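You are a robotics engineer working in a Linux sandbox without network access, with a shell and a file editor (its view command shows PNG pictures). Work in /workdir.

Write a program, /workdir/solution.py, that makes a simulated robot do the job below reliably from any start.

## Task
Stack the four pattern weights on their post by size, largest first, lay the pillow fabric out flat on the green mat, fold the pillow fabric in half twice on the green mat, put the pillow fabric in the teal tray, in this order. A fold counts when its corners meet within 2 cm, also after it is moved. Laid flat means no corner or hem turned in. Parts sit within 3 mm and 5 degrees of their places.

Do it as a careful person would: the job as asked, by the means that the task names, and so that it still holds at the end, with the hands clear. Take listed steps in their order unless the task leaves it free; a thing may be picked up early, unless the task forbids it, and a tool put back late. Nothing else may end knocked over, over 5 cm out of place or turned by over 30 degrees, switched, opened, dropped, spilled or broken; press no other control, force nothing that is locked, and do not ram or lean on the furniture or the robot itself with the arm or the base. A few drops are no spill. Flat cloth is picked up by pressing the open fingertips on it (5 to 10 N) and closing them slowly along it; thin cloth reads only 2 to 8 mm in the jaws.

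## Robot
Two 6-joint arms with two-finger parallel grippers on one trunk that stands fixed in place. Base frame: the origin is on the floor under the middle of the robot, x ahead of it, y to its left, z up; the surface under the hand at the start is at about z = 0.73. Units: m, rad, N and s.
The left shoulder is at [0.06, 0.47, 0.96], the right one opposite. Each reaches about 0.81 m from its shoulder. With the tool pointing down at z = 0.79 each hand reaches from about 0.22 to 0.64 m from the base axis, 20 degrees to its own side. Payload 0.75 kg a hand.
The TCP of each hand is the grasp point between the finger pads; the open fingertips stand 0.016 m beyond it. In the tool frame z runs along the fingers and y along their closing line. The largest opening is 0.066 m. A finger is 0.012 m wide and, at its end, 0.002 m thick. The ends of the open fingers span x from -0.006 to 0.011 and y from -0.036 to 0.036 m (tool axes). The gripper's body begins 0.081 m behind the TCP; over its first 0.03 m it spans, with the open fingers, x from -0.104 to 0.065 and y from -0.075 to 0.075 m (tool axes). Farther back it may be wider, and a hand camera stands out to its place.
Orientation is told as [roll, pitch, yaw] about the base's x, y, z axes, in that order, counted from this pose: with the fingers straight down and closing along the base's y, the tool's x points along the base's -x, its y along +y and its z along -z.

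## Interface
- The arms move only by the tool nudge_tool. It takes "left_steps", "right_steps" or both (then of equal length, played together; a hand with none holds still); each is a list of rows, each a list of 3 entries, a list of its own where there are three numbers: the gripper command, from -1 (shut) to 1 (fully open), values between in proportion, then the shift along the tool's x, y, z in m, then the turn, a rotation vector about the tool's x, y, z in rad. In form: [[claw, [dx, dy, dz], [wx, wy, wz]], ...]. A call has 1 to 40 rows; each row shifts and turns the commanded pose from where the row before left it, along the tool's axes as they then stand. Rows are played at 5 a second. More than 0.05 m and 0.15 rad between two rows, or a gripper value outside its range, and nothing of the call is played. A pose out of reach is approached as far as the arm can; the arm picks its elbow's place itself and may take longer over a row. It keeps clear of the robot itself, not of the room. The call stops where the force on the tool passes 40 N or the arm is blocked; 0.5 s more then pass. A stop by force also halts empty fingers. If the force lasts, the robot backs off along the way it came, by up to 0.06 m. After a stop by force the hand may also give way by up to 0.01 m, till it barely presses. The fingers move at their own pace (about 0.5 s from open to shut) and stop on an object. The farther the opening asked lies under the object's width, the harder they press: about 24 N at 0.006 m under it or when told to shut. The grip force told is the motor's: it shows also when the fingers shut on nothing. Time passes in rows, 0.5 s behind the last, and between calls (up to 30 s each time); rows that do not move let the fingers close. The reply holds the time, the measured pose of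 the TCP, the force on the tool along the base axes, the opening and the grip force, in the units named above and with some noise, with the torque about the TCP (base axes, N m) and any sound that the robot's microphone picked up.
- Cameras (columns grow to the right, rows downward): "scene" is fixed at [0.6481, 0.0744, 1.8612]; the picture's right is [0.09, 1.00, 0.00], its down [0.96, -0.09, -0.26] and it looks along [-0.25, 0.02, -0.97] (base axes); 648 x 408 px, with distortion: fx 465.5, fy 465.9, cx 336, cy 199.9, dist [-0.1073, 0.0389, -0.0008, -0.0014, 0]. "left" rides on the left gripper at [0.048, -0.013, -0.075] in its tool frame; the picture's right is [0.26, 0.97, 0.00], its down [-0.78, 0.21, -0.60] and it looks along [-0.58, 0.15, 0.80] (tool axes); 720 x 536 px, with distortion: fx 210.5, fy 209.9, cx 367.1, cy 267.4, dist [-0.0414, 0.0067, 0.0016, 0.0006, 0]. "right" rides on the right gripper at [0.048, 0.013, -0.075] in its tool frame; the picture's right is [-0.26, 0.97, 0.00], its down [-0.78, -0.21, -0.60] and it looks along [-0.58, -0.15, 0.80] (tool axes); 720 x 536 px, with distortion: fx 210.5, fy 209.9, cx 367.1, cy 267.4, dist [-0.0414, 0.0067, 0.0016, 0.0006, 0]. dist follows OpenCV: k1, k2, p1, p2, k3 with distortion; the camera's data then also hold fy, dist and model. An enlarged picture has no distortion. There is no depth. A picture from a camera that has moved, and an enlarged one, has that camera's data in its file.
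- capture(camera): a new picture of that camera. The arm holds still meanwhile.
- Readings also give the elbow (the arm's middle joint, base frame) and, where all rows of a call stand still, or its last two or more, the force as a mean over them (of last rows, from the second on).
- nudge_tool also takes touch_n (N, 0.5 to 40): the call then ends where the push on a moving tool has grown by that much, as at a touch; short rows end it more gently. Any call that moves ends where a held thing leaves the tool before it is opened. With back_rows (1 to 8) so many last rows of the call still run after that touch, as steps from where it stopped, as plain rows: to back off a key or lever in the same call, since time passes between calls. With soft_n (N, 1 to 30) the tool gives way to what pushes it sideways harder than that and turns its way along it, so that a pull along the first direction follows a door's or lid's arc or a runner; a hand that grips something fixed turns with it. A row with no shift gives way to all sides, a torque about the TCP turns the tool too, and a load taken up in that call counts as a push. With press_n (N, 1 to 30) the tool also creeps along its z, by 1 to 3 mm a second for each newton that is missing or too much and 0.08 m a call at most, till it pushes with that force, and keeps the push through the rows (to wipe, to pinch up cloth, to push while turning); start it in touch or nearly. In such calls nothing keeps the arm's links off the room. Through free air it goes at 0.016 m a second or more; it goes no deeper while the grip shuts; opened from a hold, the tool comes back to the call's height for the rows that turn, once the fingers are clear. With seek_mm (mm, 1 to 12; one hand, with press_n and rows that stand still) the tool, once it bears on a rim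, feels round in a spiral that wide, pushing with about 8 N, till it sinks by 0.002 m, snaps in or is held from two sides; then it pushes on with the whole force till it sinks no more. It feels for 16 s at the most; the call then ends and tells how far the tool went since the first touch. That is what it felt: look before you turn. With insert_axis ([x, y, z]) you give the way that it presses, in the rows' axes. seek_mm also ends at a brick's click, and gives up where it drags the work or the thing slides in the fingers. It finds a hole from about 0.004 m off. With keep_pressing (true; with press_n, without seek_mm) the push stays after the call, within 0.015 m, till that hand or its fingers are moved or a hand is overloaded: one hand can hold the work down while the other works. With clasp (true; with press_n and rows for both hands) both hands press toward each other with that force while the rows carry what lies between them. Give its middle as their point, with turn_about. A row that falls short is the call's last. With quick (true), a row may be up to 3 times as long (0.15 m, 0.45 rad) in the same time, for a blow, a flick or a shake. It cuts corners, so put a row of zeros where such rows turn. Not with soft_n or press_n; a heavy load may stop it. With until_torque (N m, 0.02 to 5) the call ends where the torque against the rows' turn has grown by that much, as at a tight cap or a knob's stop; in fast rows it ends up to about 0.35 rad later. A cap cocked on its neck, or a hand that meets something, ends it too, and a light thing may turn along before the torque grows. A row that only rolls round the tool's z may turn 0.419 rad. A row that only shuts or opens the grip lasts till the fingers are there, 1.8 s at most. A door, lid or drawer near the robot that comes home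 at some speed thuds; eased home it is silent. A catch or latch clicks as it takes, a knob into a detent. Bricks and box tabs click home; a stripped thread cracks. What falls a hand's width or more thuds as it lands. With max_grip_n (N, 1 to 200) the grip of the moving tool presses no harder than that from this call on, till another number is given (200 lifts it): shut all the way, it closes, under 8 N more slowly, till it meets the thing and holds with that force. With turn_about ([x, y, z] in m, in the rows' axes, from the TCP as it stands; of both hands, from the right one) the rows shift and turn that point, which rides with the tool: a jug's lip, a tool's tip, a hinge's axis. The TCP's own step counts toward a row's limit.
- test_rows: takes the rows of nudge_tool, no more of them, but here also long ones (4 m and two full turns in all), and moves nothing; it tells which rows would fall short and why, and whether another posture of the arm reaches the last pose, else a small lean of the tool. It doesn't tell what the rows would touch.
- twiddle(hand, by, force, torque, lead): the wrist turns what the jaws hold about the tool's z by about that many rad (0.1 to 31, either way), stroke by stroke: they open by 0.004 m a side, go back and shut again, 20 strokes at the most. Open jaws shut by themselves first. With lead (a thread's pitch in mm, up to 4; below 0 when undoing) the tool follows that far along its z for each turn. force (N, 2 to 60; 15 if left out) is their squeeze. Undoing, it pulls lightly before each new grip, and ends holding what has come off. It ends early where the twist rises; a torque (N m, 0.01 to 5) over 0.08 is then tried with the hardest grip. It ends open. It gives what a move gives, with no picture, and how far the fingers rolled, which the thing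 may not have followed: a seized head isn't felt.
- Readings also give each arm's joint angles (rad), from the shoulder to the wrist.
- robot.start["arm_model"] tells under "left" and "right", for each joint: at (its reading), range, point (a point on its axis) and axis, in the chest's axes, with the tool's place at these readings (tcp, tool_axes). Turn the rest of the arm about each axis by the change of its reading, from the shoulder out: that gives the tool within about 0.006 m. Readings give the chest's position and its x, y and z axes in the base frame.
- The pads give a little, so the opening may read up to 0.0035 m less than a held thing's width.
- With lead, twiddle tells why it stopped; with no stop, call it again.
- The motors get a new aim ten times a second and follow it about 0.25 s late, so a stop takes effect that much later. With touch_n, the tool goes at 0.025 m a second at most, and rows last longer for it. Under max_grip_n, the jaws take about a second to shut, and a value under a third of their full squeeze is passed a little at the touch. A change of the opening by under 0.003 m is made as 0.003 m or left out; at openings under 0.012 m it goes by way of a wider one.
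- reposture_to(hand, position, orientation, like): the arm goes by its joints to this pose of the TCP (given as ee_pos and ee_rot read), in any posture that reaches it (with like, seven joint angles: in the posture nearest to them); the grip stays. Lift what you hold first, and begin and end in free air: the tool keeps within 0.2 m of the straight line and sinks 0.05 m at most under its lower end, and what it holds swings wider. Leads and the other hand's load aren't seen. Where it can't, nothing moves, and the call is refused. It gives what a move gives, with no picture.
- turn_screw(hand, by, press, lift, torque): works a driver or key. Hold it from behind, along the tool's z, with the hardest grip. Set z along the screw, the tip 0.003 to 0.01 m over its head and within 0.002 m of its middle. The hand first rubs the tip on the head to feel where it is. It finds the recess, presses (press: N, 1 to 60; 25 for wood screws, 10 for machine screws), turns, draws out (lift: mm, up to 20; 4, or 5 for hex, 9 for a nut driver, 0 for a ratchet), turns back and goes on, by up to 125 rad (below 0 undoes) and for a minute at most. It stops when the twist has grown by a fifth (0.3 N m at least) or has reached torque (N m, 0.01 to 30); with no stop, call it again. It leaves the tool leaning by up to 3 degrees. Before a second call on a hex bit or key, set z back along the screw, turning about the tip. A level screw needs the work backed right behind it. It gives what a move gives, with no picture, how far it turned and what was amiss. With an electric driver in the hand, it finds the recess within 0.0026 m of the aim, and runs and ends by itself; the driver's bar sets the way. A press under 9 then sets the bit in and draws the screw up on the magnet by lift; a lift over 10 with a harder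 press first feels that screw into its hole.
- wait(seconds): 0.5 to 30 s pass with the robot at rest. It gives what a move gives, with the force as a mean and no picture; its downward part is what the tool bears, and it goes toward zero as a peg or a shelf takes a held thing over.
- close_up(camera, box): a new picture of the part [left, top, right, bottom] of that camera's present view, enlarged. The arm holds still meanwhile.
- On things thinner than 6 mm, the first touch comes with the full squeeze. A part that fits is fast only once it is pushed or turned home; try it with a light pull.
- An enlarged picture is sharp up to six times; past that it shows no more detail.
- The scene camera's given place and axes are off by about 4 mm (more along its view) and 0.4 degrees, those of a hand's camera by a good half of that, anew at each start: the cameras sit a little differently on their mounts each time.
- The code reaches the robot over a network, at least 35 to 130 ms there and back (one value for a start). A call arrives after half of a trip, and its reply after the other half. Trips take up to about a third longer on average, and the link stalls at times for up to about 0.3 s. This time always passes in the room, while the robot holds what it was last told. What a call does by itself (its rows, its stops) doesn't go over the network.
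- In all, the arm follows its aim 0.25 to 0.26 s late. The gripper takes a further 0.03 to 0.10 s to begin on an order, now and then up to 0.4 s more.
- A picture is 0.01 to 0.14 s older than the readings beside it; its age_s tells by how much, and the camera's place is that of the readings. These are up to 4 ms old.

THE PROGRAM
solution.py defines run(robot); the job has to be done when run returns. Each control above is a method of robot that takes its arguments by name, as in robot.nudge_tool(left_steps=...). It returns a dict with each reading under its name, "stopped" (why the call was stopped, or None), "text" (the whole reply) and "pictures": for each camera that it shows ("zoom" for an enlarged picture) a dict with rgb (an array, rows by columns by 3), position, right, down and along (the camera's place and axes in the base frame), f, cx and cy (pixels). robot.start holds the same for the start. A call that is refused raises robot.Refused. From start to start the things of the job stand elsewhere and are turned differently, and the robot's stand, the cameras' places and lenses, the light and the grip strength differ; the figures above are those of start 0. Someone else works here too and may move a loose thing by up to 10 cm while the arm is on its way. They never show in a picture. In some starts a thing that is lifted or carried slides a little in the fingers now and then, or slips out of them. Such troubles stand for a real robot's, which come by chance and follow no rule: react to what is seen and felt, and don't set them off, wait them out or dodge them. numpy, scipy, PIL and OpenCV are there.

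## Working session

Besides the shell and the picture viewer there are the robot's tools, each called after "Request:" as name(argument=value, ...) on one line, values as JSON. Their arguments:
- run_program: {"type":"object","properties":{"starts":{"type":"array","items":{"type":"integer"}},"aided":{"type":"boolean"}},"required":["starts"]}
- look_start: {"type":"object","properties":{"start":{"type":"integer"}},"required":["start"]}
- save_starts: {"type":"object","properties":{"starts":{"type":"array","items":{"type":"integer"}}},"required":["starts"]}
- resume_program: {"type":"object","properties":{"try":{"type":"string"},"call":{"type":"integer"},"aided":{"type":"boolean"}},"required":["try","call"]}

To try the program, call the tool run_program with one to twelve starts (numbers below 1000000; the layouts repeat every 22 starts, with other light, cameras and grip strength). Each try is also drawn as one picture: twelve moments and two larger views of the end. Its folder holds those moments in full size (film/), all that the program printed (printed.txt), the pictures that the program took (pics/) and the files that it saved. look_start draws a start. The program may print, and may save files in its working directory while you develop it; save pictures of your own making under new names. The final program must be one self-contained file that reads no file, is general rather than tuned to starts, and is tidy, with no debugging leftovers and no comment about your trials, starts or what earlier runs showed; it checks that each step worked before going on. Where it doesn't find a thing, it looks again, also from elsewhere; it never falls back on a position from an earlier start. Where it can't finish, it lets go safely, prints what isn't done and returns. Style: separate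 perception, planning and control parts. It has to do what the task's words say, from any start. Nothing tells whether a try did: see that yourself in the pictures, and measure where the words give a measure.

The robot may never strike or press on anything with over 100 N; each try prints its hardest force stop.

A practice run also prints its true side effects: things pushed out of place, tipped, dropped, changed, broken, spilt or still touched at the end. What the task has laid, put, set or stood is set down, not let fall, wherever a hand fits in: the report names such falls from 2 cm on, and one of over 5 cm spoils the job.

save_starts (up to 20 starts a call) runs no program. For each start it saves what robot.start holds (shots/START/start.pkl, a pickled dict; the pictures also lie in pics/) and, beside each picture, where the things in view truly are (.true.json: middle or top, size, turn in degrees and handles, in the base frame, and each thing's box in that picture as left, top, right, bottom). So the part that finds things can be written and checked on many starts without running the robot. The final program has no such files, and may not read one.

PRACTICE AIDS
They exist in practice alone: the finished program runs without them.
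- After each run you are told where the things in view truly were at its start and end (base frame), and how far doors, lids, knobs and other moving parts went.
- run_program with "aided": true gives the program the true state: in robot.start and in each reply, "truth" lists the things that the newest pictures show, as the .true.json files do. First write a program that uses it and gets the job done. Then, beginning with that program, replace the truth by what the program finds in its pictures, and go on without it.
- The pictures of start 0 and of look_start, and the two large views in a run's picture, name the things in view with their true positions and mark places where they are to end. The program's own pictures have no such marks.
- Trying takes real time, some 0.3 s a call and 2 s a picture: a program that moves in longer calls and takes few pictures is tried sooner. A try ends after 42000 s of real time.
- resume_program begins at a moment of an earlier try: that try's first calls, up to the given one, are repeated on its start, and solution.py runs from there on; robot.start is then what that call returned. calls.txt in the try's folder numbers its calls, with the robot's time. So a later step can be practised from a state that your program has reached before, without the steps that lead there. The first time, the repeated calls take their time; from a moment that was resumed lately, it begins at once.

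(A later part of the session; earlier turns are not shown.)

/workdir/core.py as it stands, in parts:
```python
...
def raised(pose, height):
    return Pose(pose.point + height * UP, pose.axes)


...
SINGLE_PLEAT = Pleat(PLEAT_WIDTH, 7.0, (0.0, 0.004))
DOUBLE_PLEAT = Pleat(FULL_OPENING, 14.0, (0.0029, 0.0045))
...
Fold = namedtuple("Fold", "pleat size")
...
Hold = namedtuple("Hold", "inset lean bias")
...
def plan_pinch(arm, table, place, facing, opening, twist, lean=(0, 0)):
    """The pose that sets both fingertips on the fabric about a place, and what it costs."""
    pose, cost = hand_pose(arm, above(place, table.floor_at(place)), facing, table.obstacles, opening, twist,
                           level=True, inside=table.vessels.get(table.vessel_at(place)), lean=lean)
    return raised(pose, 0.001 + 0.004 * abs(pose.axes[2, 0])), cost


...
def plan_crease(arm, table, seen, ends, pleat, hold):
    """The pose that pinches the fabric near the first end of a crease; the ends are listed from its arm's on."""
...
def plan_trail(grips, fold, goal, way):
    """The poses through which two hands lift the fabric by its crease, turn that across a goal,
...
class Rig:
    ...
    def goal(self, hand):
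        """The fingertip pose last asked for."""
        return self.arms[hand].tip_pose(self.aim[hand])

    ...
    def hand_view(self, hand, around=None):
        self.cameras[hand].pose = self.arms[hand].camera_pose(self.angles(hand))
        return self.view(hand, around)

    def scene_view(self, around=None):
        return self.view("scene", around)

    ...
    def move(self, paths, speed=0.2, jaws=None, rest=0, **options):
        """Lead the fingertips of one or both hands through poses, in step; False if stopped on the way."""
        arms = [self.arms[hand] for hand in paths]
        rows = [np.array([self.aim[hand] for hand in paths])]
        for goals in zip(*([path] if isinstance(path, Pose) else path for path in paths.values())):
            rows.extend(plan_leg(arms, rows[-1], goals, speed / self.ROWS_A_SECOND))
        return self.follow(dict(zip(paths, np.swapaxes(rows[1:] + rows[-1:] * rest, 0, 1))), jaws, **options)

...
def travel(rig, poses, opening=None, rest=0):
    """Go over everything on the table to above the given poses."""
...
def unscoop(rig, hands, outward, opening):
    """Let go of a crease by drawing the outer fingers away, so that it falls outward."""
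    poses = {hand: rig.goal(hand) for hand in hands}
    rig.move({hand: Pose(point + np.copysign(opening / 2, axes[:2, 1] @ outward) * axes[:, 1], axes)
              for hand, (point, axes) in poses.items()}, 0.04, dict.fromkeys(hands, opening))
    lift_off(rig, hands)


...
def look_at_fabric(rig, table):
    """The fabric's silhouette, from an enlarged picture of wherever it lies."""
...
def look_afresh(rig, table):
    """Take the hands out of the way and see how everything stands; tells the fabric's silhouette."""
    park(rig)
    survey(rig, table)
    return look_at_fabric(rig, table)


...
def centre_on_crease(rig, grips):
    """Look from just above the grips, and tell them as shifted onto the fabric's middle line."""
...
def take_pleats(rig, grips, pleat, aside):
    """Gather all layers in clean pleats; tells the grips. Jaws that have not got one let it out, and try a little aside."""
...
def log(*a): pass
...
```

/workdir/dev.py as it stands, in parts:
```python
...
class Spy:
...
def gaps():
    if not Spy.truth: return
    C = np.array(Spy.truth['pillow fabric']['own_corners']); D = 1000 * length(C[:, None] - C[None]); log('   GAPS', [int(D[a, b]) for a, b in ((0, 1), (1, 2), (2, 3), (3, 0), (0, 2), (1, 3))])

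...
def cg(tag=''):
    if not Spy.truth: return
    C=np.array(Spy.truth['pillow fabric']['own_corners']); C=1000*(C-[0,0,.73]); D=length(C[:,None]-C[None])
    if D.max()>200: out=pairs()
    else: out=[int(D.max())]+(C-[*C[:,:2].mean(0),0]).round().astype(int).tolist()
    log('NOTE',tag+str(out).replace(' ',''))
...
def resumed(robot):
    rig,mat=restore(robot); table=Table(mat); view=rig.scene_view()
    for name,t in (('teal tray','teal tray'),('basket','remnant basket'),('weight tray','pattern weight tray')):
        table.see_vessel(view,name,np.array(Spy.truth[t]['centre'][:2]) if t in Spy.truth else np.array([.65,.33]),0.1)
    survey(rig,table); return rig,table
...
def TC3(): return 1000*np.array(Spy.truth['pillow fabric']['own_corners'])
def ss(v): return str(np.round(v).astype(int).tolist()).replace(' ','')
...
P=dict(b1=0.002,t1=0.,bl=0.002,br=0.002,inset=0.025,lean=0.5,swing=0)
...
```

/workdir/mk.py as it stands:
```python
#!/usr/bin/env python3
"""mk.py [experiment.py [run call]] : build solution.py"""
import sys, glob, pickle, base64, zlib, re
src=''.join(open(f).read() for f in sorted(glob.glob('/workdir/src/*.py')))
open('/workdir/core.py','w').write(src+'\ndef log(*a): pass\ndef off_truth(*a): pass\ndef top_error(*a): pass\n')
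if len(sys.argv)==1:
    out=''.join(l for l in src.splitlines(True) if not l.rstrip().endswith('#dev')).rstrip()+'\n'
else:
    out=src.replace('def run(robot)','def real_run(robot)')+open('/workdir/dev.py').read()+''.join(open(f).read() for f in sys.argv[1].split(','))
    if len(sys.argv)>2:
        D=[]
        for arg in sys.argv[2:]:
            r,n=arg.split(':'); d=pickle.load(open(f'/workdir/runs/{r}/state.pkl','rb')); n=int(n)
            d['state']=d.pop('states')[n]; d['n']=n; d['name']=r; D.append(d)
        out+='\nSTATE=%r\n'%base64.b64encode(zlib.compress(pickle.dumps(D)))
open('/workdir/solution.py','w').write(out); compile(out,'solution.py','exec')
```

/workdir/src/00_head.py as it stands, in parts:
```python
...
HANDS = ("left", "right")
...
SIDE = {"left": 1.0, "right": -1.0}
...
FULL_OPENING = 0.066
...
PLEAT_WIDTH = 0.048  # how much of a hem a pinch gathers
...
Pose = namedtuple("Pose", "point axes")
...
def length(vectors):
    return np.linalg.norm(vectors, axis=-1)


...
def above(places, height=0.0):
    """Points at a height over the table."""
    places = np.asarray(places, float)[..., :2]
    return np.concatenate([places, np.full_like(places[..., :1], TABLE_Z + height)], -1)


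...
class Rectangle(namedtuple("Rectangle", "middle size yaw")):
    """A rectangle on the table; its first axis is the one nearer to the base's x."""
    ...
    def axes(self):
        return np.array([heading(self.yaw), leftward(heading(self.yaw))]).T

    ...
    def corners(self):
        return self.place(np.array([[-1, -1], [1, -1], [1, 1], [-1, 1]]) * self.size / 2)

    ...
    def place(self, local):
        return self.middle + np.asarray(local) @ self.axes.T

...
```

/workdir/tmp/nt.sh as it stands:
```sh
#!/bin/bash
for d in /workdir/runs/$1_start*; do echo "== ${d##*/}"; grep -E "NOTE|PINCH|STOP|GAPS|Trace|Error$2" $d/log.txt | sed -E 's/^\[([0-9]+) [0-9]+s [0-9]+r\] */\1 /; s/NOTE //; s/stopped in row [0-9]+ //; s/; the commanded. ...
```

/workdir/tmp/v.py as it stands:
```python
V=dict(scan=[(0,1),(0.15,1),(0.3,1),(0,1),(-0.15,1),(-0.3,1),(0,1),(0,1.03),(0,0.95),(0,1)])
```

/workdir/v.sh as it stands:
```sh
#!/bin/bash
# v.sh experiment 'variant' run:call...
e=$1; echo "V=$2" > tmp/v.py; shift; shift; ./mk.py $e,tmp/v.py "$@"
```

```bash
cd /workdir; cat > e55.py <<'EOF'
def look(rig,tag):
    rig.scene_view(above(np.array([[.45,0],[.46,.01]]))); C=TC3(); D=length(C[:,None]-C[None])
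    if D.max()>200:
        j=np.argsort(D[0])[1]; k,l=[i for i in (1,2,3) if i!=j]; log('NOTE',tag,f'0-{j}',ss(C[0]-C[j]),f'{k}-{l}',ss(C[k]-C[l]),'z%d'%(C[:,2].min()-730))
    else: cg(tag)
def main(robot):
    rig,table=resumed(robot); P.update(V.get('P',{})); log('NOTE',str(V).replace("'",'').replace(' ','')); seen=look_at_fabric(rig,table); gaps(); log('NOTE',ss(TC3()[:,:2]))
    ends=np.array([c.place for c in seen.corners()])[np.array([(2,3),(0,1)])].mean(1)
    grips={h:plan_crease(rig.arms[h],table,seen,ends[::int(SIDE[h])],SINGLE_PLEAT,Hold(V.get('in',0.03),0.0,0.0)) for h in HANDS}
    F1=Fold(SINGLE_PLEAT,np.array([0.155,0.435])); way=V.get('way',-1); goal=Rectangle(np.array([0.33 if way<0 else 0.5,V.get('y',0.02)]),None,0.0)
    travel(rig,grips,PLEAT_WIDTH); grips=take_pleats(rig,centre_on_crease(rig,grips),SINGLE_PLEAT,np.zeros(2))
    up,down=plan_trail(grips,F1,goal,way); rig.move(up,speed=0.12,rest=2); look(rig,'up')
    rig.move(down,speed=0.12,rest=2); look(rig,'down')
    unscoop(rig,HANDS,way*goal.axes[:,0],0.03); seen=look_afresh(rig,table); look(rig,'F1'); log('NOTE at',Spy.n)
    second(rig,table,seen)
def second(rig,table,seen):
    h='left'; ahead=seen.box.axes[:,0]
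    pose,cost=plan_pinch(rig.arms[h],table,seen.box.place((V.get('dx',0.),0)),ahead,FULL_OPENING,0.0); log('NOTE cost',round(cost,2),pose.axes[:,2].round(2))
    grips={h:pose}; travel(rig,grips,FULL_OPENING); grips=take_pleats(rig,centre_on_crease(rig,grips),DOUBLE_PLEAT,0.004*ahead); g=grips[h]
    rig.move({h:raised(g,0.24)},speed=0.12,rest=3); look(rig,'up'); rig.hand_view('right')
    drop,drag=0.2,0.1; end=np.array([g.point[0],0.21])
    rig.move({h:[Pose(above(end-[0,s],z),g.axes) for s,z in ((drop+drag,0.24),(drop+drag,drop),(drop+drag-0.07,drop-0.02),(drag+0.02,0.08),(drag-0.03,0.02),(0,0.008))]},speed=0.12,rest=2); look(rig,'down')
    unscoop(rig,[h],np.array([0,1.]),0.03); look_afresh(rig,table); look(rig,'F2')
EOF
./v.sh e55.py "{}" 069_start7:134
```

```text
(no output)
```

Request:
resume_program(try="069_start7", call=134, aided=true)

```text
start 7: the program ran to its end; ended at 244 s after 40 calls; force stops 0; side effects: none; picture: runs/098_start7/film.png
truly, at the start (base frame, m): weight post middle [0.573, -0.366, 0.772], turned 131.0 degrees; large pattern weight middle [0.403, -0.447, 0.744], turned -94.0 degrees; medium pattern weight middle [0.324, -0.37, 0.744], turned 111.0 degrees; small pattern weight middle [0.325, -0.443, 0.744], turned 1.0 degrees; tiny pattern weight middle [0.408, -0.371, 0.744], turned -94.0 degrees; pillow fabric middle [0.65, 0.318, 0.753], its own corners [[0.746, 0.395, 0.745], [0.574, 0.422, 0.739], [0.54, 0.251, 0.739], [0.741, 0.222, 0.747]], 27% lying open; green mat top [0.475, -0.025, 0.73], turned 90.0 degrees; fabric tray top [0.394, 0.366, 0.734], turned -94.0 degrees; pattern weight tray middle [0.358, -0.414, 0.736], turned -94.0 degrees; teal tray middle [0.394, 0.366, 0.75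], turned -94.0 degrees; remnant basket middle [0.65, 0.315, 0.76], turned -100.0 degrees
truly, at the end (base frame, m): weight post middle [0.573, -0.366, 0.772], turned 131.0 degrees; large pattern weight middle [0.403, -0.447, 0.744], turned -94.0 degrees; medium pattern weight middle [0.324, -0.37, 0.744], turned 111.0 degrees; small pattern weight middle [0.325, -0.443, 0.744], turned 1.0 degrees; tiny pattern weight middle [0.408, -0.371, 0.744], turned -94.0 degrees; pillow fabric middle [0.413, 0.123, 0.735], its own corners [[0.512, 0.022, 0.731], [0.457, 0.034, 0.73], [0.484, 0.036, 0.731], [0.499, 0.018, 0.733]], 28% lying open; green mat top [0.475, -0.025, 0.73], turned 90.0 degrees; fabric tray top [0.393, 0.378, 0.734], turned -93.0 degrees; pattern weight tray middle [0.358, -0.414, 0.736], turned -94.0 degrees; teal tray middle [0.393, 0.378, 0.75], turned -93.0 degrees
```

```bash
cd /workdir; tmp/nt.sh 098; cat tmp/t3.py | head -40
```

```text
== 098_start7
136 {}|138 GAPS [430, 312, 435, 308, 535, 529]|138 [[268,-282],[269,148],[581,152],[576,-283]]|141 axis 0.87 0 -0.04|142 axis 0.76 -2 -0.04|145 Pl0.0023|145 Pr0.0023|147 up 0-3 [-32,-9,-6] 1-2 [-3,-12,-3] z17|149 down 0-3 [-2,-7,-3] 1-2 [-4,-9,-2] z1|156 F1 0-3 [-2,-7,-2] 1-2 [-4,-9,-1] z1|156 at 156|156 cost 0.0 [-0. -0. -1.]|159 axis 0.69 5 -0.04|162 Pl0.0034|164 up[51,[20,0,44],[-14,15,44],[-6,17,38],[0,-33,47]]|167 down[56,[24,-6,1],[-31,6,0],[-4,8,1],[11,-10,3]]|174 F2[56,[24,-6,1],[-31,6,0],[-4,8,1],[11,-10,3]]|
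import sys; sys.path.insert(0,'/workdir')
from ld import *
# t3.py NNN cols width start:first-last ...  (zoom top views only)
ims=[];lab=[]; w=int(sys.argv[3]); reach=float(os.environ.get('R',0.3))
for a in sys.argv[4:]:
    s,rg=a.split(':'); a,b=map(int,rg.split('-')); r=f'{sys.argv[1]}_start{s}'; mat=Rectangle(*state(r)['keep']['mat'])
    for v in views(r):
        if v.kind=='scene_view' and v.focal[0]>560 and a<=v.n<=b:
            t=TopView(v,mat.middle,reach,2*reach/w); im=t.rgb.copy(); f=v.truth.get('pillow fabric')
            if f:
                off=mat.middle-v.truth['green mat']['top'][:2]
                for k,c in enumerate(f['own_corners']):
                    c=np.array(c)+np.r_[off,0]; p=hit_level(v.pose.point,(c-v.pose.point)[None])[0]
                    q=tuple(int(x) for x in ((p-t.origin)/t.step)[::-1]); cv2.circle(im,q,3,(0,0,255),-1); cv2.putText(im,f'{k}:{1000*(c[2]-.73):.0f}',(q[0]+4,q[1]),0,0.45,(0,255,255),1,cv2.LINE_AA)
            ims.append(im[int(w*.1):int(w*.9)]); lab.append(f'{s}:{v.n}')
sheet(ims,int(sys.argv[2]),labels=lab)
```

```bash
cd /workdir; R=0.33 python3 tmp/t3.py 098 3 520 7:150-175
```

```text
(no output)
```

View /workdir/tmp/a.png

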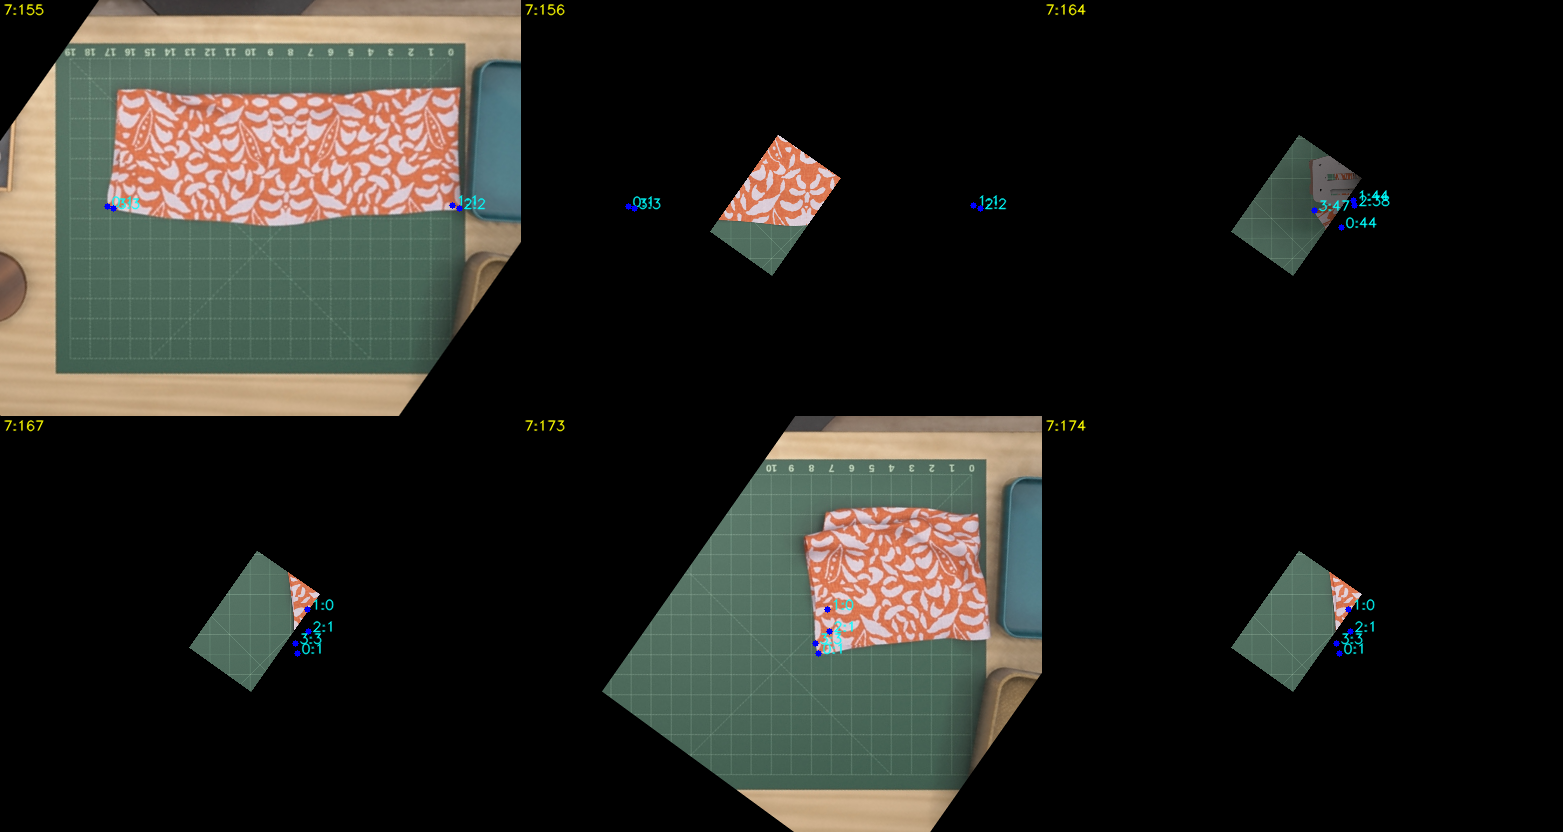

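```bash
cd /workdir; for r in 094 095 096 097; do tmp/nt.sh $r | tr '|' '\n' | grep -E "==|FOLD|SW|\{" | tr '\n' '|' | cut -c1-600; echo; done; ls -la --time-style=+%H:%M e2[0-9].py e3*.py e4*.py e5*.py | awk '{print $5,$6,$7}' | tr '\n' ';'; echo; for r in $(seq 30 92); do d=$(ls -d runs/0${r}_start* | head -1); echo -n "$r $(stat -c %y $d/log.txt | cut -c6-16) $(ls -d runs/0${r}_start* | wc -l);"; done; ls tmp | grep src_
```

```text
== 094_start7|171 {s:[(lr,p,21),(lr,o,52),(lr,o,38),(lr,o,24),(lr,o,12),(lr,o,2),(lr,z,12)]}|173 SW[14,-1,-1][16,3,0]|205 FOLD[35,[8,-16,1],[-5,-8,3],[-13,6,1],[10,19,4]]|

== 095_start7|171 {s:[(lr,p,21),(lr,o,24),(lr,u,3),(lr,o,2),(lr,z,12)]}|173 SW[14,-1,-1][16,3,0]|208 FOLD[57,[26,7,3],[3,17,3],[-26,-18,1],[-4,-6,4]]|

== 096_start7|171 {w:0.05,rows:5,s:[(lr,p,12),(lr,o,36),(lr,o,20),(lr,o,2),(lr,z,12)]}|173 SW[14,-1,-1][16,3,0]|212 FOLD[159,[71,40,6],[-17,-72,1],[-21,-55,1],[-33,87,1]]|

== 097_start7|136 {scan:[(0,1),(0.15,1),(0.3,1),(0,1),(-0.15,1),(-0.3,1),(0,1),(0,1.03),(0,0.95),(0,1)]}|185 FOLD[2,15,-1][-19,29,0]|

4101 20:07 e20.py;4051 21:29 e21.py;900 22:56 e22.py;1023 01:53 e23.py;2531 01:43 e24.py;519 02:54 e25.py;1726 02:32 e26.py;1194 03:01 e27.py;2987 04:11 e28.py;1510 05:05 e29.py;1463 13:24 e3.py;1117 05:23 e30.py;1076 05:36 e31.py;1945 06:14 e32.py;802 05:53 e33.py;1016 06:39 e34.py;2100 06:58 e35.py;4247 07:36 e36.py;1244 08:08 e37.py;628 16:02 e38.py;264 07:51 e39.py;1631 13:34 e4.py;2772 09:16 e40.py;1429 09:37 e41.py;901 10:11 e42.py;1036 10:25 e43.py;1396 11:12 e44.py;1988 11:40 e45.py;350 12:08 e46.py;475 12:12 e47.py;745 12:54 e48.py;865 12:29 e49.py;3337 13:43 e5.py;1022 12:34 e50.py;1034 14:57 e51.py;1680 15:25 e52.py;1645 17:28 e53.py;1127 17:41 e54.py;2059 17:57 e55.py;
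30 01-01 01:49 1;31 01-01 02:08 12;32 01-01 02:29 1;33 01-01 02:30 1;34 01-01 02:37 1;35 01-01 02:44 1;36 01-01 02:48 1;37 01-01 03:04 1;38 01-01 03:15 1;39 01-01 03:27 1;40 01-01 03:50 1;41 01-01 04:15 1;42 01-01 04:18 1;43 01-01 04:35 1;44 01-01 04:40 1;45 01-01 04:44 1;46 01-01 04:48 1;47 01-01 04:50 1;48 01-01 05:08 1;49 01-01 05:13 1;50 01-01 05:23 1;51 01-01 05:26 1;52 01-01 05:38 1;53 01-01 05:50 1;54 01-01 05:55 1;55 01-01 06:20 1;56 01-01 06:42 1;57 01-01 06:47 1;58 01-01 06:53 1;59 01-01 06:56 1;60 01-01 07:04 1;61 01-01 07:28 1;62 01-01 07:35 1;63 01-01 07:39 1;64 01-01 07:42 1;65 01-01 07:48 1;66 01-01 07:59 1;67 01-01 08:07 1;68 01-01 08:10 1;69 01-01 08:31 12;70 01-01 09:08 1;71 01-01 09:20 1;72 01-01 09:33 1;73 01-01 09:49 1;74 01-01 10:21 1;75 01-01 10:50 1;76 01-01 11:11 1;77 01-01 11:31 1;78 01-01 11:34 1;79 01-01 11:38 1;80 01-01 11:47 1;81 01-01 11:58 1;82 01-01 12:09 1;83 01-01 12:15 1;84 01-01 12:17 1;85 01-01 12:24 1;86 01-01 12:32 1;87 01-01 12:49 1;88 01-01 12:56 1;89 01-01 13:08 1;90 01-01 15:10 1;91 01-01 15:37 1;92 01-01 15:53 1;src_014
src_018
src_023
src_024
src_025
src_026
src_027
src_028b
src_036
src_042
src_047
src_060
src_080
src_092
src_095
```

```bash
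cd /workdir; cat e28.py | head -60; echo -----; cat e31.py; echo ----; cat e32.py; for r in $(seq 41 60); do tmp/nt.sh 0$r | tr '|' '\n' | grep -vE "^[0-9]+ (Pl|Pr|STOP|GAPS)" | tr '\n' '|' | cut -c1-420; echo; done
```

```text
def fold(rig,table,seen,push,rinset=0.014,opening=0.046,inset=0.014,way=1,end_x=0.53,rows=6):
    ahead,across=seen.box.axes.T
    c=np.array([t.place for t in seen.corners()]); ends={'right':(c[0]+c[1])/2,'left':(c[2]+c[3])/2}
    places={h:seen.nearest(ends[h])-SIDE[h]*(inset if h=='left' else rinset)*across for h in HANDS}
    span=length(places['left']-places['right']); lean=np.clip(1.2-5*span,0.15,0.6)
    plans={h:plan_pinch(rig.arms[h],table,places[h],-SIDE[h]*across,opening,0.,-SIDE[h]*lean*across) for h in HANDS}
    log('cost',[round(c,2) for _,c in plans.values()],span); poses={h:p for h,(p,_) in plans.items()}
    travel(rig,poses,opening); press_down(rig,poses,push)
    rig.set_jaws(dict.fromkeys(HANDS,FABRIC_GRIP),rows=rows); where(rig)
    rig.move({h:raised(p,0.04) for h,p in poses.items()},speed=0.1)
    for h in HANDS: log('PINCHED',h,rig.opening(h)); rig.hand_view(h)
    drop=seen.box.size[0]/2-opening/2; mid=(places['left']+places['right'])/2
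    def lead(stations,speed=0.12,rest=1):
        rig.move({h:[Pose(above(places[h]+(end_x-mid[0]-way*short)*ahead,height),poses[h].axes) for short,height in stations] for h in HANDS},speed,rest=rest)
    rig.move({h:raised(p,drop+0.03) for h,p in poses.items()},speed=0.12)
    lead([(drop+0.04,drop+0.02)],rest=3); cg('hang'); [rig.hand_view(h) for h in HANDS]
    lead([(drop+0.03,drop+0.006),(drop-0.04,drop-0.025)]); cg('touch'); rig.hand_view('left')
    lead([(0.03,0.025),(0,0.006)]); cg('down'); [rig.hand_view(h) for h in HANDS]
    rig.move({h:shifted(rig.goal(h),way*0.02*ahead) for h in HANDS},0.04,dict.fromkeys(HANDS,0.04)); lift_off(rig,HANDS)
    park(rig); return look_at_fabric(rig,table)

def skews(seen):
    c=np.array([t.place for t in seen.corners()]); t=unit(c[2]+c[3]-c[0]-c[1]); return np.array([(c[1]-c[0])@t,(c[2]-c[3])@t])
def square(rig,table,seen,n=4):
    for _ in range(n):
        s=skews(seen); gaps(); log('NOTE skew',(1000*s).round())
        if np.abs(s).max()<0.004: break
        if abs(s.mean())>0.5*abs(s[1]-s[0]): line,gain=((1,3) if s.mean()>0 else (0,2)),0.81*abs(s.mean())
        else: line,gain=((0,3) if s[1]>s[0] else (1,2)),abs(s[1]-s[0])
        right,left=(seen.corners()[i] for i in line); pull=unit(left.place-right.place)*(gain/2+0.004); log('NOTE S',line,round(1000*gain))
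        stroke(rig,table,{h:(c.place+0.035*c.inward,SIDE[h]*pull) for h,c in zip(HANDS,(left,right))}); park(rig); seen=look_at_fabric(rig,table)
    return seen
def main(robot):
    rig,table=resumed(robot); seen=look_at_fabric(rig,table); log('NOTE',V)
    if seen.area>0.1: seen=square(rig,table,seen); gaps(); log('NOTE skew',(1000*skews(seen)).round()); seen=fold(rig,table,seen,12); cg('F1')
    if seen.box.size[1]>0.3: swivel(rig,table,seen.box,Rectangle(np.array([0.495,0.0]),None,-np.pi/2-0.04)); rig.move({h:shifted(rig.goal(h),np.array([0,0.1*SIDE[h]])) for h in HANDS}); park(rig); seen=look_at_fabric(rig,table); cg('SW')
    seen=fold(rig,table,seen,*V); cg('F2')
-----
def polar(tag):
    f=Spy.truth['pillow fabric']; C=1000*np.array(f['own_corners']); m=C[:,:2].mean(0); r=unit(m-1000*np.array(f['centre'][:2]))
    P=(C[:,:2]-m)@np.array([r,leftward(r)]).T; s=lambda v:str(v.round().astype(int).tolist()).replace(' ','')
    log('NOTE',tag,int(length(C[:,None]-C[None]).max()),'r'+s(P[:,0]),'t'+s(P[:,1]),'z'+s(C[:,2]-730))
def main(robot):
    rig,table=resumed(robot); log('NOTE',V); seen=look_at_fabric(rig,table); polar('')
    hand=V['hand']; m=TC().mean(0); out=max(seen.box.diagonals,key=lambda d:d@(m-seen.middle)); arm=rig.arms[hand]
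    facing=out*np.copysign(1,out@arm.outward(m))
    pose,cost=plan_pinch(arm,table,m-V['d']*out,facing,0.066,0.0); log('NOTE cost',round(cost,2))
    travel(rig,{hand:pose},0.066); press_down(rig,{hand:pose},12.); rig.hand_view(hand); polar('on')
    for w in V['w']:
        rig.set_jaws({hand:w},rows=6); rig.hand_view(hand); polar(f'w{w}')
        rig.set_jaws({hand:0.066},rows=5); rig.hand_view(hand); polar('open')
    lift_off(rig,[hand]); park(rig); look_at_fabric(rig,table); polar('END')
----
def main(robot):
    rig,table=resumed(robot); log('NOTE',{k:v for k,v in V.items() if k!='T'}); seen=look_at_fabric(rig,table); way=V.get('way',-1); KEEP['tsign']=-way
    fold=SECOND_FOLD._replace(insets=(0.0,0.0)); ends=plan_crease(rig.arms,table,seen,fold); along=unit((ends['left'].point-ends['right'].point)[:2]); ahead=-leftward(along)
    opening=dict(zip(HANDS,V.get('w',(0.048,0.048))))
    grips={h:plan_pinch(rig.arms[h],table,ends[h].point[:2]-way*b*ahead-SIDE[h]*i*along,-SIDE[h]*along,opening[h],0.0,-SIDE[h]*l*along)[0] for h,b,i,l in zip(HANDS,V['bias'],V.get('insets',(0.018,0.038)),V.get('lean',(0.6,0.6)))}
    travel(rig,grips,0.048); rig.set_jaws(opening); press_down(rig,grips,V.get('push',16.))
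    rig.set_jaws(dict.fromkeys(HANDS,FABRIC_GRIP),rows=6)
    rig.move({hand: raised(grip, 0.04) for hand, grip in grips.items()}, speed=0.1)
    for h in HANDS: log('PINCHED', h, rig.opening(h))
    goal=Rectangle(np.array([0.44+0.115*way,0.0]),None,0.); drop=0.206
    crease = grips["left"].point - grips["right"].point; swing = turn((goal.yaw - bearing(-leftward(crease[:2]))) * UP)
    rig.move({h:raised(grips[h],drop+0.03) for h in HANDS},speed=0.12)
    for k,T in enumerate(V['T']):
        def at(short,height,share=1,tilt=1):
            st=held_across(goal,-way*short,length(crease)-0.002+T.get('span',0),height)
            return {h:Pose(st[h]+SIDE[h]*tilt*T.get('tilt',0)/2*UP,turn(np.array([0,way*share*r,0]))@swing@grips[h].axes) for h,r in zip(HANDS,T.get('roll',(0,0)))}
        def go(S,**kw): rig.move({h:[s[h] for s in S] for h in HANDS},**kw)
        go([at(drop+0.04,drop+0.02)],speed=0.15,rest=2); rig.hand_view('left'); cg('hang')
        go([at(drop-0.05,drop-0.025),at(0.035,0.025,1,0),at(0.0,0.008,1,0)],speed=T.get('speed',0.12),rest=1); rig.hand_view('left'); modes(str(T).replace(' ',''))
    unscoop(rig,HANDS,way*goal.axes[:,0],0.03); park(rig); look_at_fabric(rig,table); cg(); modes('END')
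== 041_start8|154 (18, 0.004)|169 hang[136,[-61,-29,30],[-35,-33,40],[73,-44,49]]|172 touch[85,[-75,40,4],[-66,38,15],[-57,18,18]]|174 down[87,[59,-45,1],[-14,3,1],[12,-18,2]]|181 F2[87,[60,-45,1],[-13,3,1],[12,-18,2]]||

== 042_start8|154 (18, 0.038)|166 hang[39,[-23,26,14],[-6,6,29],[-16,22,29]]|169 touch[34,[16,-30,1],[6,-32,1],[15,-6,1]]|171 down[24,[-9,-5,1],[-5,16,1],[-19,15,4]]|178 F2[21,[-9,-5,1],[-4,13,1],[-17,13,5]]||

== 043_start8|135 hang[[-25,-9,14],[-1,13,9]]|137 down[[1,-13,3],[3,10,1]]|142 F1[[1,-14,2],[3,10,1]]|153 SW[[-13,-3,2],[11,0,1]]|168 hang[179,[110,63,1],[23,178,5],[41,169,14]]|172 down[[-87,-86,3],[-6,21,2]]|177 F2[[-88,-87,3],[-7,21,2]]|189 rim[[-147,119,1],[6,243,19]]|191 in[[153,-125,7],[2,260,29]]|197 END[[152,-125,7],[5,-263,19]]||

== 044_start8|155 {'insets': (0.009, 0.038), 'stop': 1}|170 hang[45,[43,9,9],[24,3,11],[35,15,31]]|172 down[28,[-25,-2,1],[-22,-12,2],[-27,-8,5]]|177 F2[27,[-25,-2,1],[-21,-13,2],[-26,-9,5]]||

== 045_start8|155 {'insets': (0.018, 0.038)}|168 hang[45,[-37,-6,9],[-42,17,15],[-4,1,22]]|170 down[20,[-20,-2,1],[-15,10,2],[-18,-10,2]]|175 F2[20,[-20,-1,1],[-15,10,2],[-17,-10,3]]|188 SW2[23,[2,-22,1],[-7,-19,2],[13,-20,3]]|197 rim[28,[1,19,5],[3,12,13],[-19,12,18]]|199 in[28,[21,-2,7],[23,-3,9],[21,-18,13]]|204 END[34,[25,-6,6],[26,-7,8],[25,-23,11]]||

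== 046_start8|155 {'insets': (0.013, 0.038), 'stop': 1, 'regrip': 0.022, 'push': 11}|174 hang[35,[-16,2,9],[7,7,35],[13,4,9],[-5,-12,9]]|176 down[32,[-16,5,6],[16,3,1],[14,2,1],[-13,-11,4]]|181 F2[32,[-16,4,5],[16,4,1],[14,2,1],[-13,-10,2]]||

== 047_start8|155 {'insets': (0.031, 0.042), 'stop': 1, 'push': 21, 'drop': 0.194, 'G': {'PLEAT_WIDTH': 0.066}}|168 hang[31,[-1,0,1],[-2,9,29],[5,-4,1],[-1,-5,3]]|170 down[54,[-16,-1,4],[36,16,2],[-10,-7,1],[-10,-8,1]]|175 F2[54,[-16,0,3],[36,16,2],[-10,-8,1],[-11,-8,1]]||

== 048_start8|155 {'insets': (0.018, 0.038), 'stop': 1, 'way': -1, 'drop': 0.206}|171 hang[58,[-28,7,22],[28,-5,34],[20,-6,11],[-20,5,38]]|174 down[30,[-4,6,1],[-1,-6,4],[17,-2,3],[-13,3,8]]|181 F2[29,[-2,6,2],[-2,-6,5],[16,-2,3],[-12,4,9]]||

== 049_start8|183 [('end', {})]|185 [29,[-2,6,2],[-2,-6,5],[16,-2,3],[-12,4,9]]|192 on[29,[-2,6,2],[-2,-6,5],[16,-2,3],[-12,4,9]]|194 jog[29,[-2,6,2],[-2,-6,5],[16,-2,3],[-12,4,9]]|196 off[29,[-2,6,2],[-2,-6,5],[16,-2,3],[-12,4,9]]|199 END[29,[-2,6,2],[-2,-6,5],[16,-2,3],[-12,4,9]]||

== 050_start8|183 [('end', {})]|185 [29,[-2,6,2],[-2,-6,5],[16,-2,3],[-12,4,9]]|189 on[29,[-3,6,1],[-1,-6,2],[16,-2,2],[-13,4,3]]|191 jog[28,[-2,6,1],[0,-7,2],[16,-2,2],[-12,3,4]]|193 off[28,[-2,6,1],[-1,-7,2],[16,-2,2],[-12,3,4]]|196 END[28,[-2,6,1],[-1,-7,2],[16,-2,2],[-12,3,4]]||

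== 051_start8|183 [('end', {'layers': 1.2, 'push': 13})]|185 [29,[-2,6,2],[-2,-6,5],[16,-2,3],[-12,4,9]]|191 on[26,[-2,6,0],[0,-7,5],[14,-1,0],[-12,3,1]]|193 jog[21,[6,6,0],[-1,-6,16],[-1,-3,0],[-4,4,1]]|195 off[28,[-2,6,3],[-2,-6,7],[15,-4,1],[-12,4,5]]|198 END[28,[-2,6,2],[-2,-6,7],[15,-4,1],[-12,4,5]]||

== 052_start8|183 {'hand': 'right', 'd': 0.021, 'w': (0.035, 0.018, 0.003)}|185  29 r[2,-6,11,-7] t[5,-4,-12,10] z[2,5,3,9]|185 cost 0.44|192 on 29 r[2,-5,11,-8] t[6,-4,-12,10] z[1,3,3,5]|194 w0.035 19 r[4,-7,10,-7] t[1,-5,-2,5] z[9,19,11,15]|196 open 31 r[2,-5,11,-8] t[6,-6,-12,12] z[8,4,1,8]|198 w0.018 25 r[3,-8,10,-5] t[9,0,-9,0] z[9,23,7,11]|200 open 22 r[3,-7,9,-6] t[6,0,-7,1] z[7,18,4,10]|202 w0.003 19 r[3,-6,8

== 053_start8|155 {'way': -1, 'bite': {'l': 0.04, 'r': 0}}|171 hang[80,[-38,-10,51],[32,10,84],[36,10,67],[-30,-10,52]]|173 down 104 r[-1,-9,24,-14] t[56,-48,-17,9] z[1,1,1,1]|178 [107,[-50,29,1],[38,-32,1],[28,11,1],[-16,-7,1]]|178 END 107 r[-2,-8,24,-14] t[58,-49,-19,9] z[1,1,1,1]||

== 054_start8|202 [[-13,-4,2],[11,-1,1]]||

== 055_start8|155 {'bias': (0.006, 0.003)}|169 hang[52,[-27,10,25],[13,4,46],[21,-8,14],[-8,-4,21]]|171 {} 51 r[-41,3,11]t[-1,-18,1]z12|173 hang[38,[-18,0,14],[12,7,36],[20,-4,7],[-12,-4,15]]|175 {} 38 r[-27,10,7]t[-10,-20,1]z1|177 hang[53,[-27,3,25],[15,10,48],[25,-2,16],[-13,-10,26]]|179 {'roll':(0.7,0)} 40 r[-22,10,8]t[2,-23,-1]z2|181 hang[52,[-27,7,24],[14,5,46],[23,-7,14],[-10,-4,27]]|183 {'roll':(0.7,0.7)} 37 r

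== 056_start8|183 {'S': [(0.06, 0.02, 9.0), (0.05, 0.025, 7.0)]}|185  29 r[2,-6,11,-7] t[5,-4,-12,10] z[2,5,3,9]|191 hold 28 r[2,-6,10,-7] t[6,-3,-12,10] z[4,6,4,9]|198 on 29 r[3,-6,12,-9] t[5,-2,-12,9] z[6,8,8,10]|202 swept 29 r[3,-4,10,-9] t[7,-3,-13,9] z[10,12,17,13]|204 off 29 r[2,-6,11,-7] t[5,-2,-13,10] z[3,4,3,5]|208 on 30 r[2,-6,11,-8] t[6,-2,-14,9] z[9,10,11,11]|212 swept 33 r[2,-4,10,-9] t[8,-4,-16,12] z[12

== 057_start8|155 {'bias': (0.003, 0.003), 'way': -1}|170 H 31 x[-1,2,25,18]y[45,29,29,40]z[25,19,16,41]|174  28 x[44,53,59,44]y[21,4,30,31]z[1,1,1,1]|176  30 x[146,156,167,153]y[11,-5,23,23]z[1,1,1,1]|178  22 x[186,195,201,184]y[13,-3,17,17]z[1,2,2,2]|180  20 x[190,199,203,183]y[20,4,9,10]z[1,2,3,3]|182 H 21 x[-17,-10,-7,-10]y[15,4,13,9]z[9,5,2,23]|184  22 x[190,198,202,180]y[23,8,14,14]z[1,2,4,4]|186 H 29 x[-36,-30

== 058_start8|155 {'bias': (0.003, 0.003), 'w': (0.066, 0.066), 'insets': (0.031, 0.042), 'push': 21.0, 'd': 0.195}|169 H 43 x[-23,-5,10,3]y[-16,-20,-9,10]z[1,1,2,25]|171  42 x[197,198,206,183]y[-5,-23,0,17]z[1,1,2,1]|174  40 x[199,199,206,184]y[-3,-22,2,16]z[1,1,1,1]|179 [39,[2,-1,1],[-13,17,1],[9,4,1],[2,-20,1]]||

== 059_start8|155 {'bias': (0.003, 0.003), 'insets': (0.009, 0.038), 'push': 14.0}|172 H 47 x[-41,-27,6,2]y[13,3,13,14]z[19,16,12,35]|174  24 x[191,202,205,185]y[15,-5,13,13]z[1,1,2,2]|177  26 x[193,203,205,185]y[12,-6,15,14]z[1,1,2,2]|182 [26,[-4,3,1],[-12,5,2],[8,5,2],[7,-14,2]]||

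== 060_start8|155 {}|172 {} 40 r[-6,-4,18]t[5,-26,8]z9|175 {'tilt':0.25} 51 r[-8,-2,19]t[19,-30,17]z2|178 {'yaw':0.3} 48 r[-26,-2,18]t[-22,-16,-3]z1|181 {'side':0.4} 45 r[-12,7,11]t[-30,-16,-2]z1|184 {'span':0.01} 42 r[-18,-1,21]t[-9,-22,8]z2|187 {'span':-0.015} 40 r[-15,-3,21]t[-9,-23,9]z2|190 {'up':(-0.3,0)} 44 r[-14,-4,22]t[-3,-25,10]z3|193 {'up':(0,-0.3)} 49 r[-16,0,20]t[3,-29,16]z2|196 {} 40 r[-18,-1,19]t[-6,-25
```

```bash
cd /workdir; for r in 32 33 34 35 36 37 38 39 40 61 62 63 64 65 66 67 68; do tmp/nt.sh 0$r | tr '|' '\n' | grep -vE "^[0-9]+ (Pl|Pr|STOP|GAPS)" | tr '\n' '|' | cut -c1-330; echo; done; echo; cat e26.py | cut -c1-260; echo ---; cat e35.py | cut -c1-260
```

```text
== 032_start8|149 F1[[-8,2,3],[12,-13,2]]|149 (0.035, 0, 0.035)|158 sc[[-7,23,46],[12,-13,2]]|162 right beyond 0.037 inset 0.040 swing -0.14|163 up[[46,89,209],[10,-15,2]]|163 Traceback (most recent call last):||

== 033_start8|149 F1[[-8,2,3],[12,-13,2]]|149 (0.05, 0.8, 0.05)|158 sc[[15,32,65],[12,-12,2]]|162 right beyond 0.039 inset 0.054 swing -0.05|163 up[[-35,128,219],[7,-20,2]]|163 Traceback (most recent call last):||

== 034_start8|149 [[-8,2,3],[12,-13,2]]|157 l 18 0.003 0.25 1 F 15.6 3.5 z 1.3 0.8 o 2.1 [40. 40.]|161 open[[-7,2,3],[14,-1,7]]|170 r 18 0.003 0.25 1 F 16.1 6.0 z 1.6 1.3 o 2.1 [48. 41.]|174 open[[-1,2,3],[14,-3,6]]|179 [[-1,1,3],[14,-3,6]]|186 l 18 0.003 0.065 1 F 18.0 11.8 z 1.2 1.5 o 2.3 [56. 56.]|189 open[[-2,2,4],[14,-4,9]]

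== 035_start8|149 F1[[-8,2,3],[12,-13,2]]|149 (0.035, 0, 0.035)|159 sc[[-17,9,84],[12,-13,2]]|162 right beyond 0.014 inset 0.037 swing -0.14|163 up[[-16,7,222],[10,-14,2]]|165 mv[[4,5],[3,4]]|165 down[38,[11,-13,1],[8,-18,17],[-10,-9,33]]|167 open[42,[10,-13,1],[8,-16,32],[-11,4,34]]|171 mv[[10,14],[10,13]]|171 F2[64,[-10,13,1],

== 036_start8|149 F1[[-8,2,3],[12,-13,2]]|149 (0.05, 0.8, 0.05)|157 sc[[3,24,89],[12,-13,2]]|160 right beyond 0.016 inset 0.050 swing -0.05|161 up[[7,22,228],[12,-13,2]]|163 tilt[[4,25,174],[12,-13,2]]|165 mv[[-1,3],[0,1]]|165 down[43,[-11,11,1],[0,1,12],[7,-4,38]]|167 open[51,[11,-12,2],[19,-7,23],[20,17,44]]|171 mv[[4,9],[5,8]

== 037_start8|149 F1[[-8,2,3],[12,-13,2]]|149 1|159 SW[[-1,7,2],[3,-17,2]]|168 sc[[0,3,59],[-2,-18,2]]|169 up[166,[-5,-17,2],[-99,-87,84],[-99,-84,106]]|171 far c2:2 [39. 45.] [  60. -143.]|176 mv[[0,-2],[-2,-2]]|176 down[50,[-3,-17,3],[-31,-30,7],[-31,-27,30]]|179 open[26,[-3,-16,2],[4,-2,13],[-6,-22,15]]|183 mv[[6,2],[4,1]]|18

== 038_start8|149 F1[[-8,2,3],[12,-13,2]]|149 0|162 SW[[4,7,3],[-11,-14,2]]|169 sc[[-12,-12,2],[12,19,52]]|170 up[168,[-13,-12,2],[-139,-26,93],[-125,-8,99]]|172 far c2:8 [59.  8.] [   1. -153.]|177 mv[[8,-3],[4,-2]]|177 down[57,[-9,-13,2],[-54,-16,13],[-41,1,22]]|180 open[55,[-8,-13,2],[-47,-25,17],[-32,-6,20]]|184 mv[[4,0],[-1

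== 039_start8|112 18|125 hang[[-22,-18,21],[9,26,16]]|128 touch[[4,18,1],[13,24,1]]|130 down[[-1,-18,2],[2,20,1]]|137 F1[[-1,-18,2],[2,20,1]]|150 SW[[20,-2,1],[-16,4,2]]|162 hang[49,[-23,34,14],[2,14,25],[-16,37,30]]|165 touch[53,[24,-28,1],[-17,-41,1],[18,-1,1]]|167 down[44,[32,-17,1],[-7,-33,1],[19,3,1]]|174 F2[44,[32,-17,1],[

== 040_start8|112 18|112 skew [17. 28.]|112 S (1, 3) 18|126 skew [12. 16.]|126 S (1, 3) 11|140 skew [ 7. 11.]|140 S (1, 3) 7|154 skew [ 7. 10.]|154 S (1, 3) 7|168 skew [7. 8.]|178 hang[[-14,-12,16],[0,15,15]]|181 touch[[-1,-13,2],[16,15,1]]|183 down[[0,-13,3],[5,13,1]]|190 F1[[3,-15,2],[5,13,1]]|203 SW[[-15,0,2],[12,-3,1]]|218 h

== 061_start8|110 {'F2': {'insets': (0.02, 0.02), 'leans': (0.35, 0.35), 'w': (0.048, 0.048), 'push': 16.0, 'd': 0.143, 'Ts': [{'drag': 0.12}, {'drag': 0.12}]}}|152 cost [0.0, 0.23]|164 hang[[17,-5,15],[5,-12,18]]|167 down[[-2,9,1],[17,-8,12]]|172 F1[[-1,9,1],[17,-9,12]]|184 SW[[9,3,1],[-7,-21,1]]|184 cost [0.0, 0.0]|195 hang[19

== 062_start8|186 {'F2': {'insets': (0.025, 0.02), 'leans': (0.35, 0.35), 'w': (0.066, 0.066), 'push': 21.0, 'd': 0.135, 'Ts': [{'drag': 0.12}, {'drag': 0.12}]}}|188 cost [0.0, 0.0]|199 hang[35,[-8,-6,13],[7,2,30],[-2,0,28],[4,4,45]]|202 down[40,[18,-12,1],[3,-7,2],[-6,8,1],[-14,12,2]]|204 down[38,[15,-13,1],[1,-9,2],[-3,9,1],[-

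== 063_start8|186 {'F2': {'insets': (0.045, 0.02), 'leans': (0.4, 0.4), 'w': (0.048, 0.066), 'push': (11.0, 21.0), 'd': 0.135, 'Ts': [{'drag': 0.12}, {'drag': 0.12}|188 cost [0.0, 0.0]|202 hang[32,[-8,-6,14],[21,1,28],[-10,-2,28],[-2,8,25]]|205 down[30,[12,-14,1],[-2,-1,4],[-8,3,1],[-2,13,2]]|207 down[29,[10,-15,1],[-2,-1,5],[-6

== 064_start8|186 {'F2': {'insets': (0.07, 0.02), 'leans': (0.6, 0.45), 'w': (0.066, 0.066), 'push': (21.0, 21.0), 'd': 0.135, 'Ts': [{'drag': 0.12}, {'drag': 0.12}|188 cost [0.0, 0.0]|204 hang[26,[4,9,12],[13,-1,32],[-10,-8,27],[-8,0,25]]|207 down[20,[12,-5,1],[-1,-1,3],[-8,-1,1],[-3,8,2]]|209 down[21,[14,-3,1],[-2,-2,3],[-6,-3

== 065_start8|216 {'inset': 0.003}|228 up[19,[12,-6,1],[-2,0,3],[-7,-2,1],[-3,7,2]]|231 [19,[12,-6,1],[-1,0,3],[-7,-2,1],[-3,7,2]]|235 [24,[13,3,17],[-1,-1,28],[-7,-8,9],[-6,6,26]]|239 [25,[12,-1,42],[1,2,38],[-8,-1,38],[-5,0,23]]|243 [21,[12,-5,5],[0,4,7],[-8,-8,5],[-4,10,6]]|251 END[22,[12,-5,5],[0,4,8],[-8,-8,5],[-4,10,7]]||

== 066_start8|114 oooo 12 12|114 FLAT 141|160 [[2,-12,25],[11,-11,28]]|163 [[-1,9,1],[-5,-9,2]]|171 FOLD[[-1,9,1],[-5,-10,2]]|171 size 7.0 21.0 1.016|184 SW[[9,2,1],[-10,4,2]]|192 [29,[7,-7,13],[5,2,37],[-6,0,12],[-6,5,10]]|195 [21,[6,-6,1],[-12,-3,2],[0,2,1],[6,8,1]]|203 FOLD[19,[6,-6,1],[-12,-2,3],[0,0,1],[5,8,1]]|203 size 14.

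== 067_start8|205 {'flap': 0.018}|218 [17,[6,-4,1],[-6,8,4],[-4,-6,1],[2,1,1]]|221 [14,[7,0,38],[-6,2,31],[-3,-1,40],[2,0,32]]|223 [20,[7,0,6],[-6,9,8],[-5,-11,6],[3,3,5]]|236 END[16,[7,0,5],[-8,5,8],[-3,-6,5],[3,2,5]]||

== 068_start8|205 {'flap': -0.005, 'end': 0.185, 'out': 0.025, 'open': 0.05}|217 [19,[6,-5,1],[-11,3,4],[0,-3,1],[5,5,1]]|219 [20,[9,4,5],[-8,4,14],[-5,-12,1],[4,4,6]]|221 [18,[8,-1,5],[-8,6,8],[-5,-10,6],[5,6,5]]|230 END[18,[8,-1,5],[-8,6,8],[-5,-10,6],[5,6,5]]||


def try_scoop(rig,table,hand,hem,inward,push,lift,top,moving,opening=0.046):
    arm=rig.arms[hand]; facing = leftward(inward) * np.copysign(1, leftward(inward) @ arm.outward(hem))
    level, cost = plan_pinch(arm, table, hem + (opening / 2-0.008) * inward, facing, opening, twist=0.0)
    widths = np.linspace(opening, FABRIC_GRIP, 10); tilts = np.minimum(lift / widths, top)
    first,*path=[Pose(level.point + np.r_[moving*(opening - width) * inward, tilt * width] / 2, turn(-tilt * np.r_[leftward(inward), 0]) @ level.axes) for width, tilt in zip(widths, tilts)]
    travel(rig,{hand:first},opening); press_down(rig,{hand:first},push)
    if rig.push(hand)<push-2: rig.move({hand:raised(rig.goal(hand),(rig.push(hand)-push)/3000)})
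    f0=rig.push(hand); z0=rig.tip(hand).point[2]; d=rig.goal(hand).point-first.point
    rig.move({hand:[Pose(p.point+d,p.axes) for p in path]},jaws={hand:FABRIC_GRIP}); f1=rig.push(hand); grip=Pose(rig.tip(hand).point,level.axes)
    rig.move({hand:raised(grip,0.03)}); rig.hand_view(hand)
    C=np.array(Spy.truth['pillow fabric']['own_corners']); k=np.argsort(length(C[:,:2]-hem))[:2]
    log('NOTE',hand[0],push,lift,top,moving,f'F {f0} {f1} z {1000*(z0-.73):.1f} {1000*(grip.point[2]-.73):.1f} o {1000*rig.opening(hand):.1f}',(1000*(C[sorted(k),2]-.73)).round())
    rig.move({hand:raised(grip,0.006)}); unscoop(rig,hand,-inward,0.055)
def main(robot):
    rig,table=resumed(robot)
    for v in V:
        seen=look_at_fabric(rig,table); cg(); C=seen.hem(-1)
        for hand in HANDS:
            way = unit(C[OTHER[hand]].place - C[hand].place); ahead = SIDE[hand] * leftward(way)
            try_scoop(rig,table,hand,seen.nearest(C[hand].place+0.04*ahead),way,*v)
        park(rig)
---
def rel(rig,way,tag):
    modes(tag)
def main(robot):
    rig,table=resumed(robot); log('NOTE',{k:v for k,v in V.items() if k!='T'}); seen=look_at_fabric(rig,table); way=V.get('way',-1); KEEP['tsign']=-way
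    fold=SECOND_FOLD._replace(insets=(0.0,0.0)); ends=plan_crease(rig.arms,table,seen,fold); along=unit((ends['left'].point-ends['right'].point)[:2]); ahead=-leftward(along)
    opening=dict(zip(HANDS,V.get('w',(0.048,0.048))))
    grips={h:plan_pinch(rig.arms[h],table,ends[h].point[:2]-way*b*ahead-SIDE[h]*i*along,-SIDE[h]*along,opening[h],0.0,-SIDE[h]*l*along)[0] for h,b,i,l in zip(HANDS,V.get('bias',(0.003,0.003)),V.get('insets',(0.009,0.038)),V.get('lean',(0.6,0.6)))}
    travel(rig,grips,0.048); rig.set_jaws(opening); press_down(rig,grips,V.get('push',14.))
    rig.set_jaws(dict.fromkeys(HANDS,FABRIC_GRIP),rows=6)
    rig.move({hand: raised(grip, 0.04) for hand, grip in grips.items()}, speed=0.1)
    for h in HANDS: log('PINCHED', h, rig.opening(h))
    goal=Rectangle(np.array([0.44+0.115*way,0.0]),None,0.); d=V.get('d',0.205)
    crease = grips["left"].point - grips["right"].point; swing = turn((goal.yaw - bearing(-leftward(crease[:2]))) * UP)
    rig.move({h:raised(grips[h],d+0.03) for h in HANDS},speed=0.12)
    for k,T in enumerate(V.get('T',[{},{}])):
        def at(short,height,tilt=1):
            mid=above(goal.place((-way*short,T.get('side',0)*(0.17-short))),height)
            R=turn(-way*T.get('yaw',0)*UP)@turn((tilt*T.get('tilt',0),0,0))
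            return {h:Pose(mid+R@[0,SIDE[h]*(length(crease)-0.002+T.get('span',0))/2,0],R@turn((SIDE[h]*l,0,0))@turn(np.array([0,way*r,0]))@swing@grips[h].axes) for h,r,l in zip(HANDS,T.get('roll',(0,0)),T.get('up',(0,0)))}
        def go(S,**kw): rig.move({h:[s[h] for s in S] for h in HANDS},**kw)
        go([at(0.34,d+0.025)],speed=0.2,rest=2)
        go([at(0.32,d),at(0.24,d-0.02),at(0.13,0.08),at(0.08,0.02,0),at(0.,0.008,0)],speed=T.get('speed',0.15),rest=1); rig.hand_view('left'); modes(str(T).replace(' ',''))
    unscoop(rig,HANDS,way*goal.axes[:,0],0.03); park(rig); look_at_fabric(rig,table); modes('END')
```

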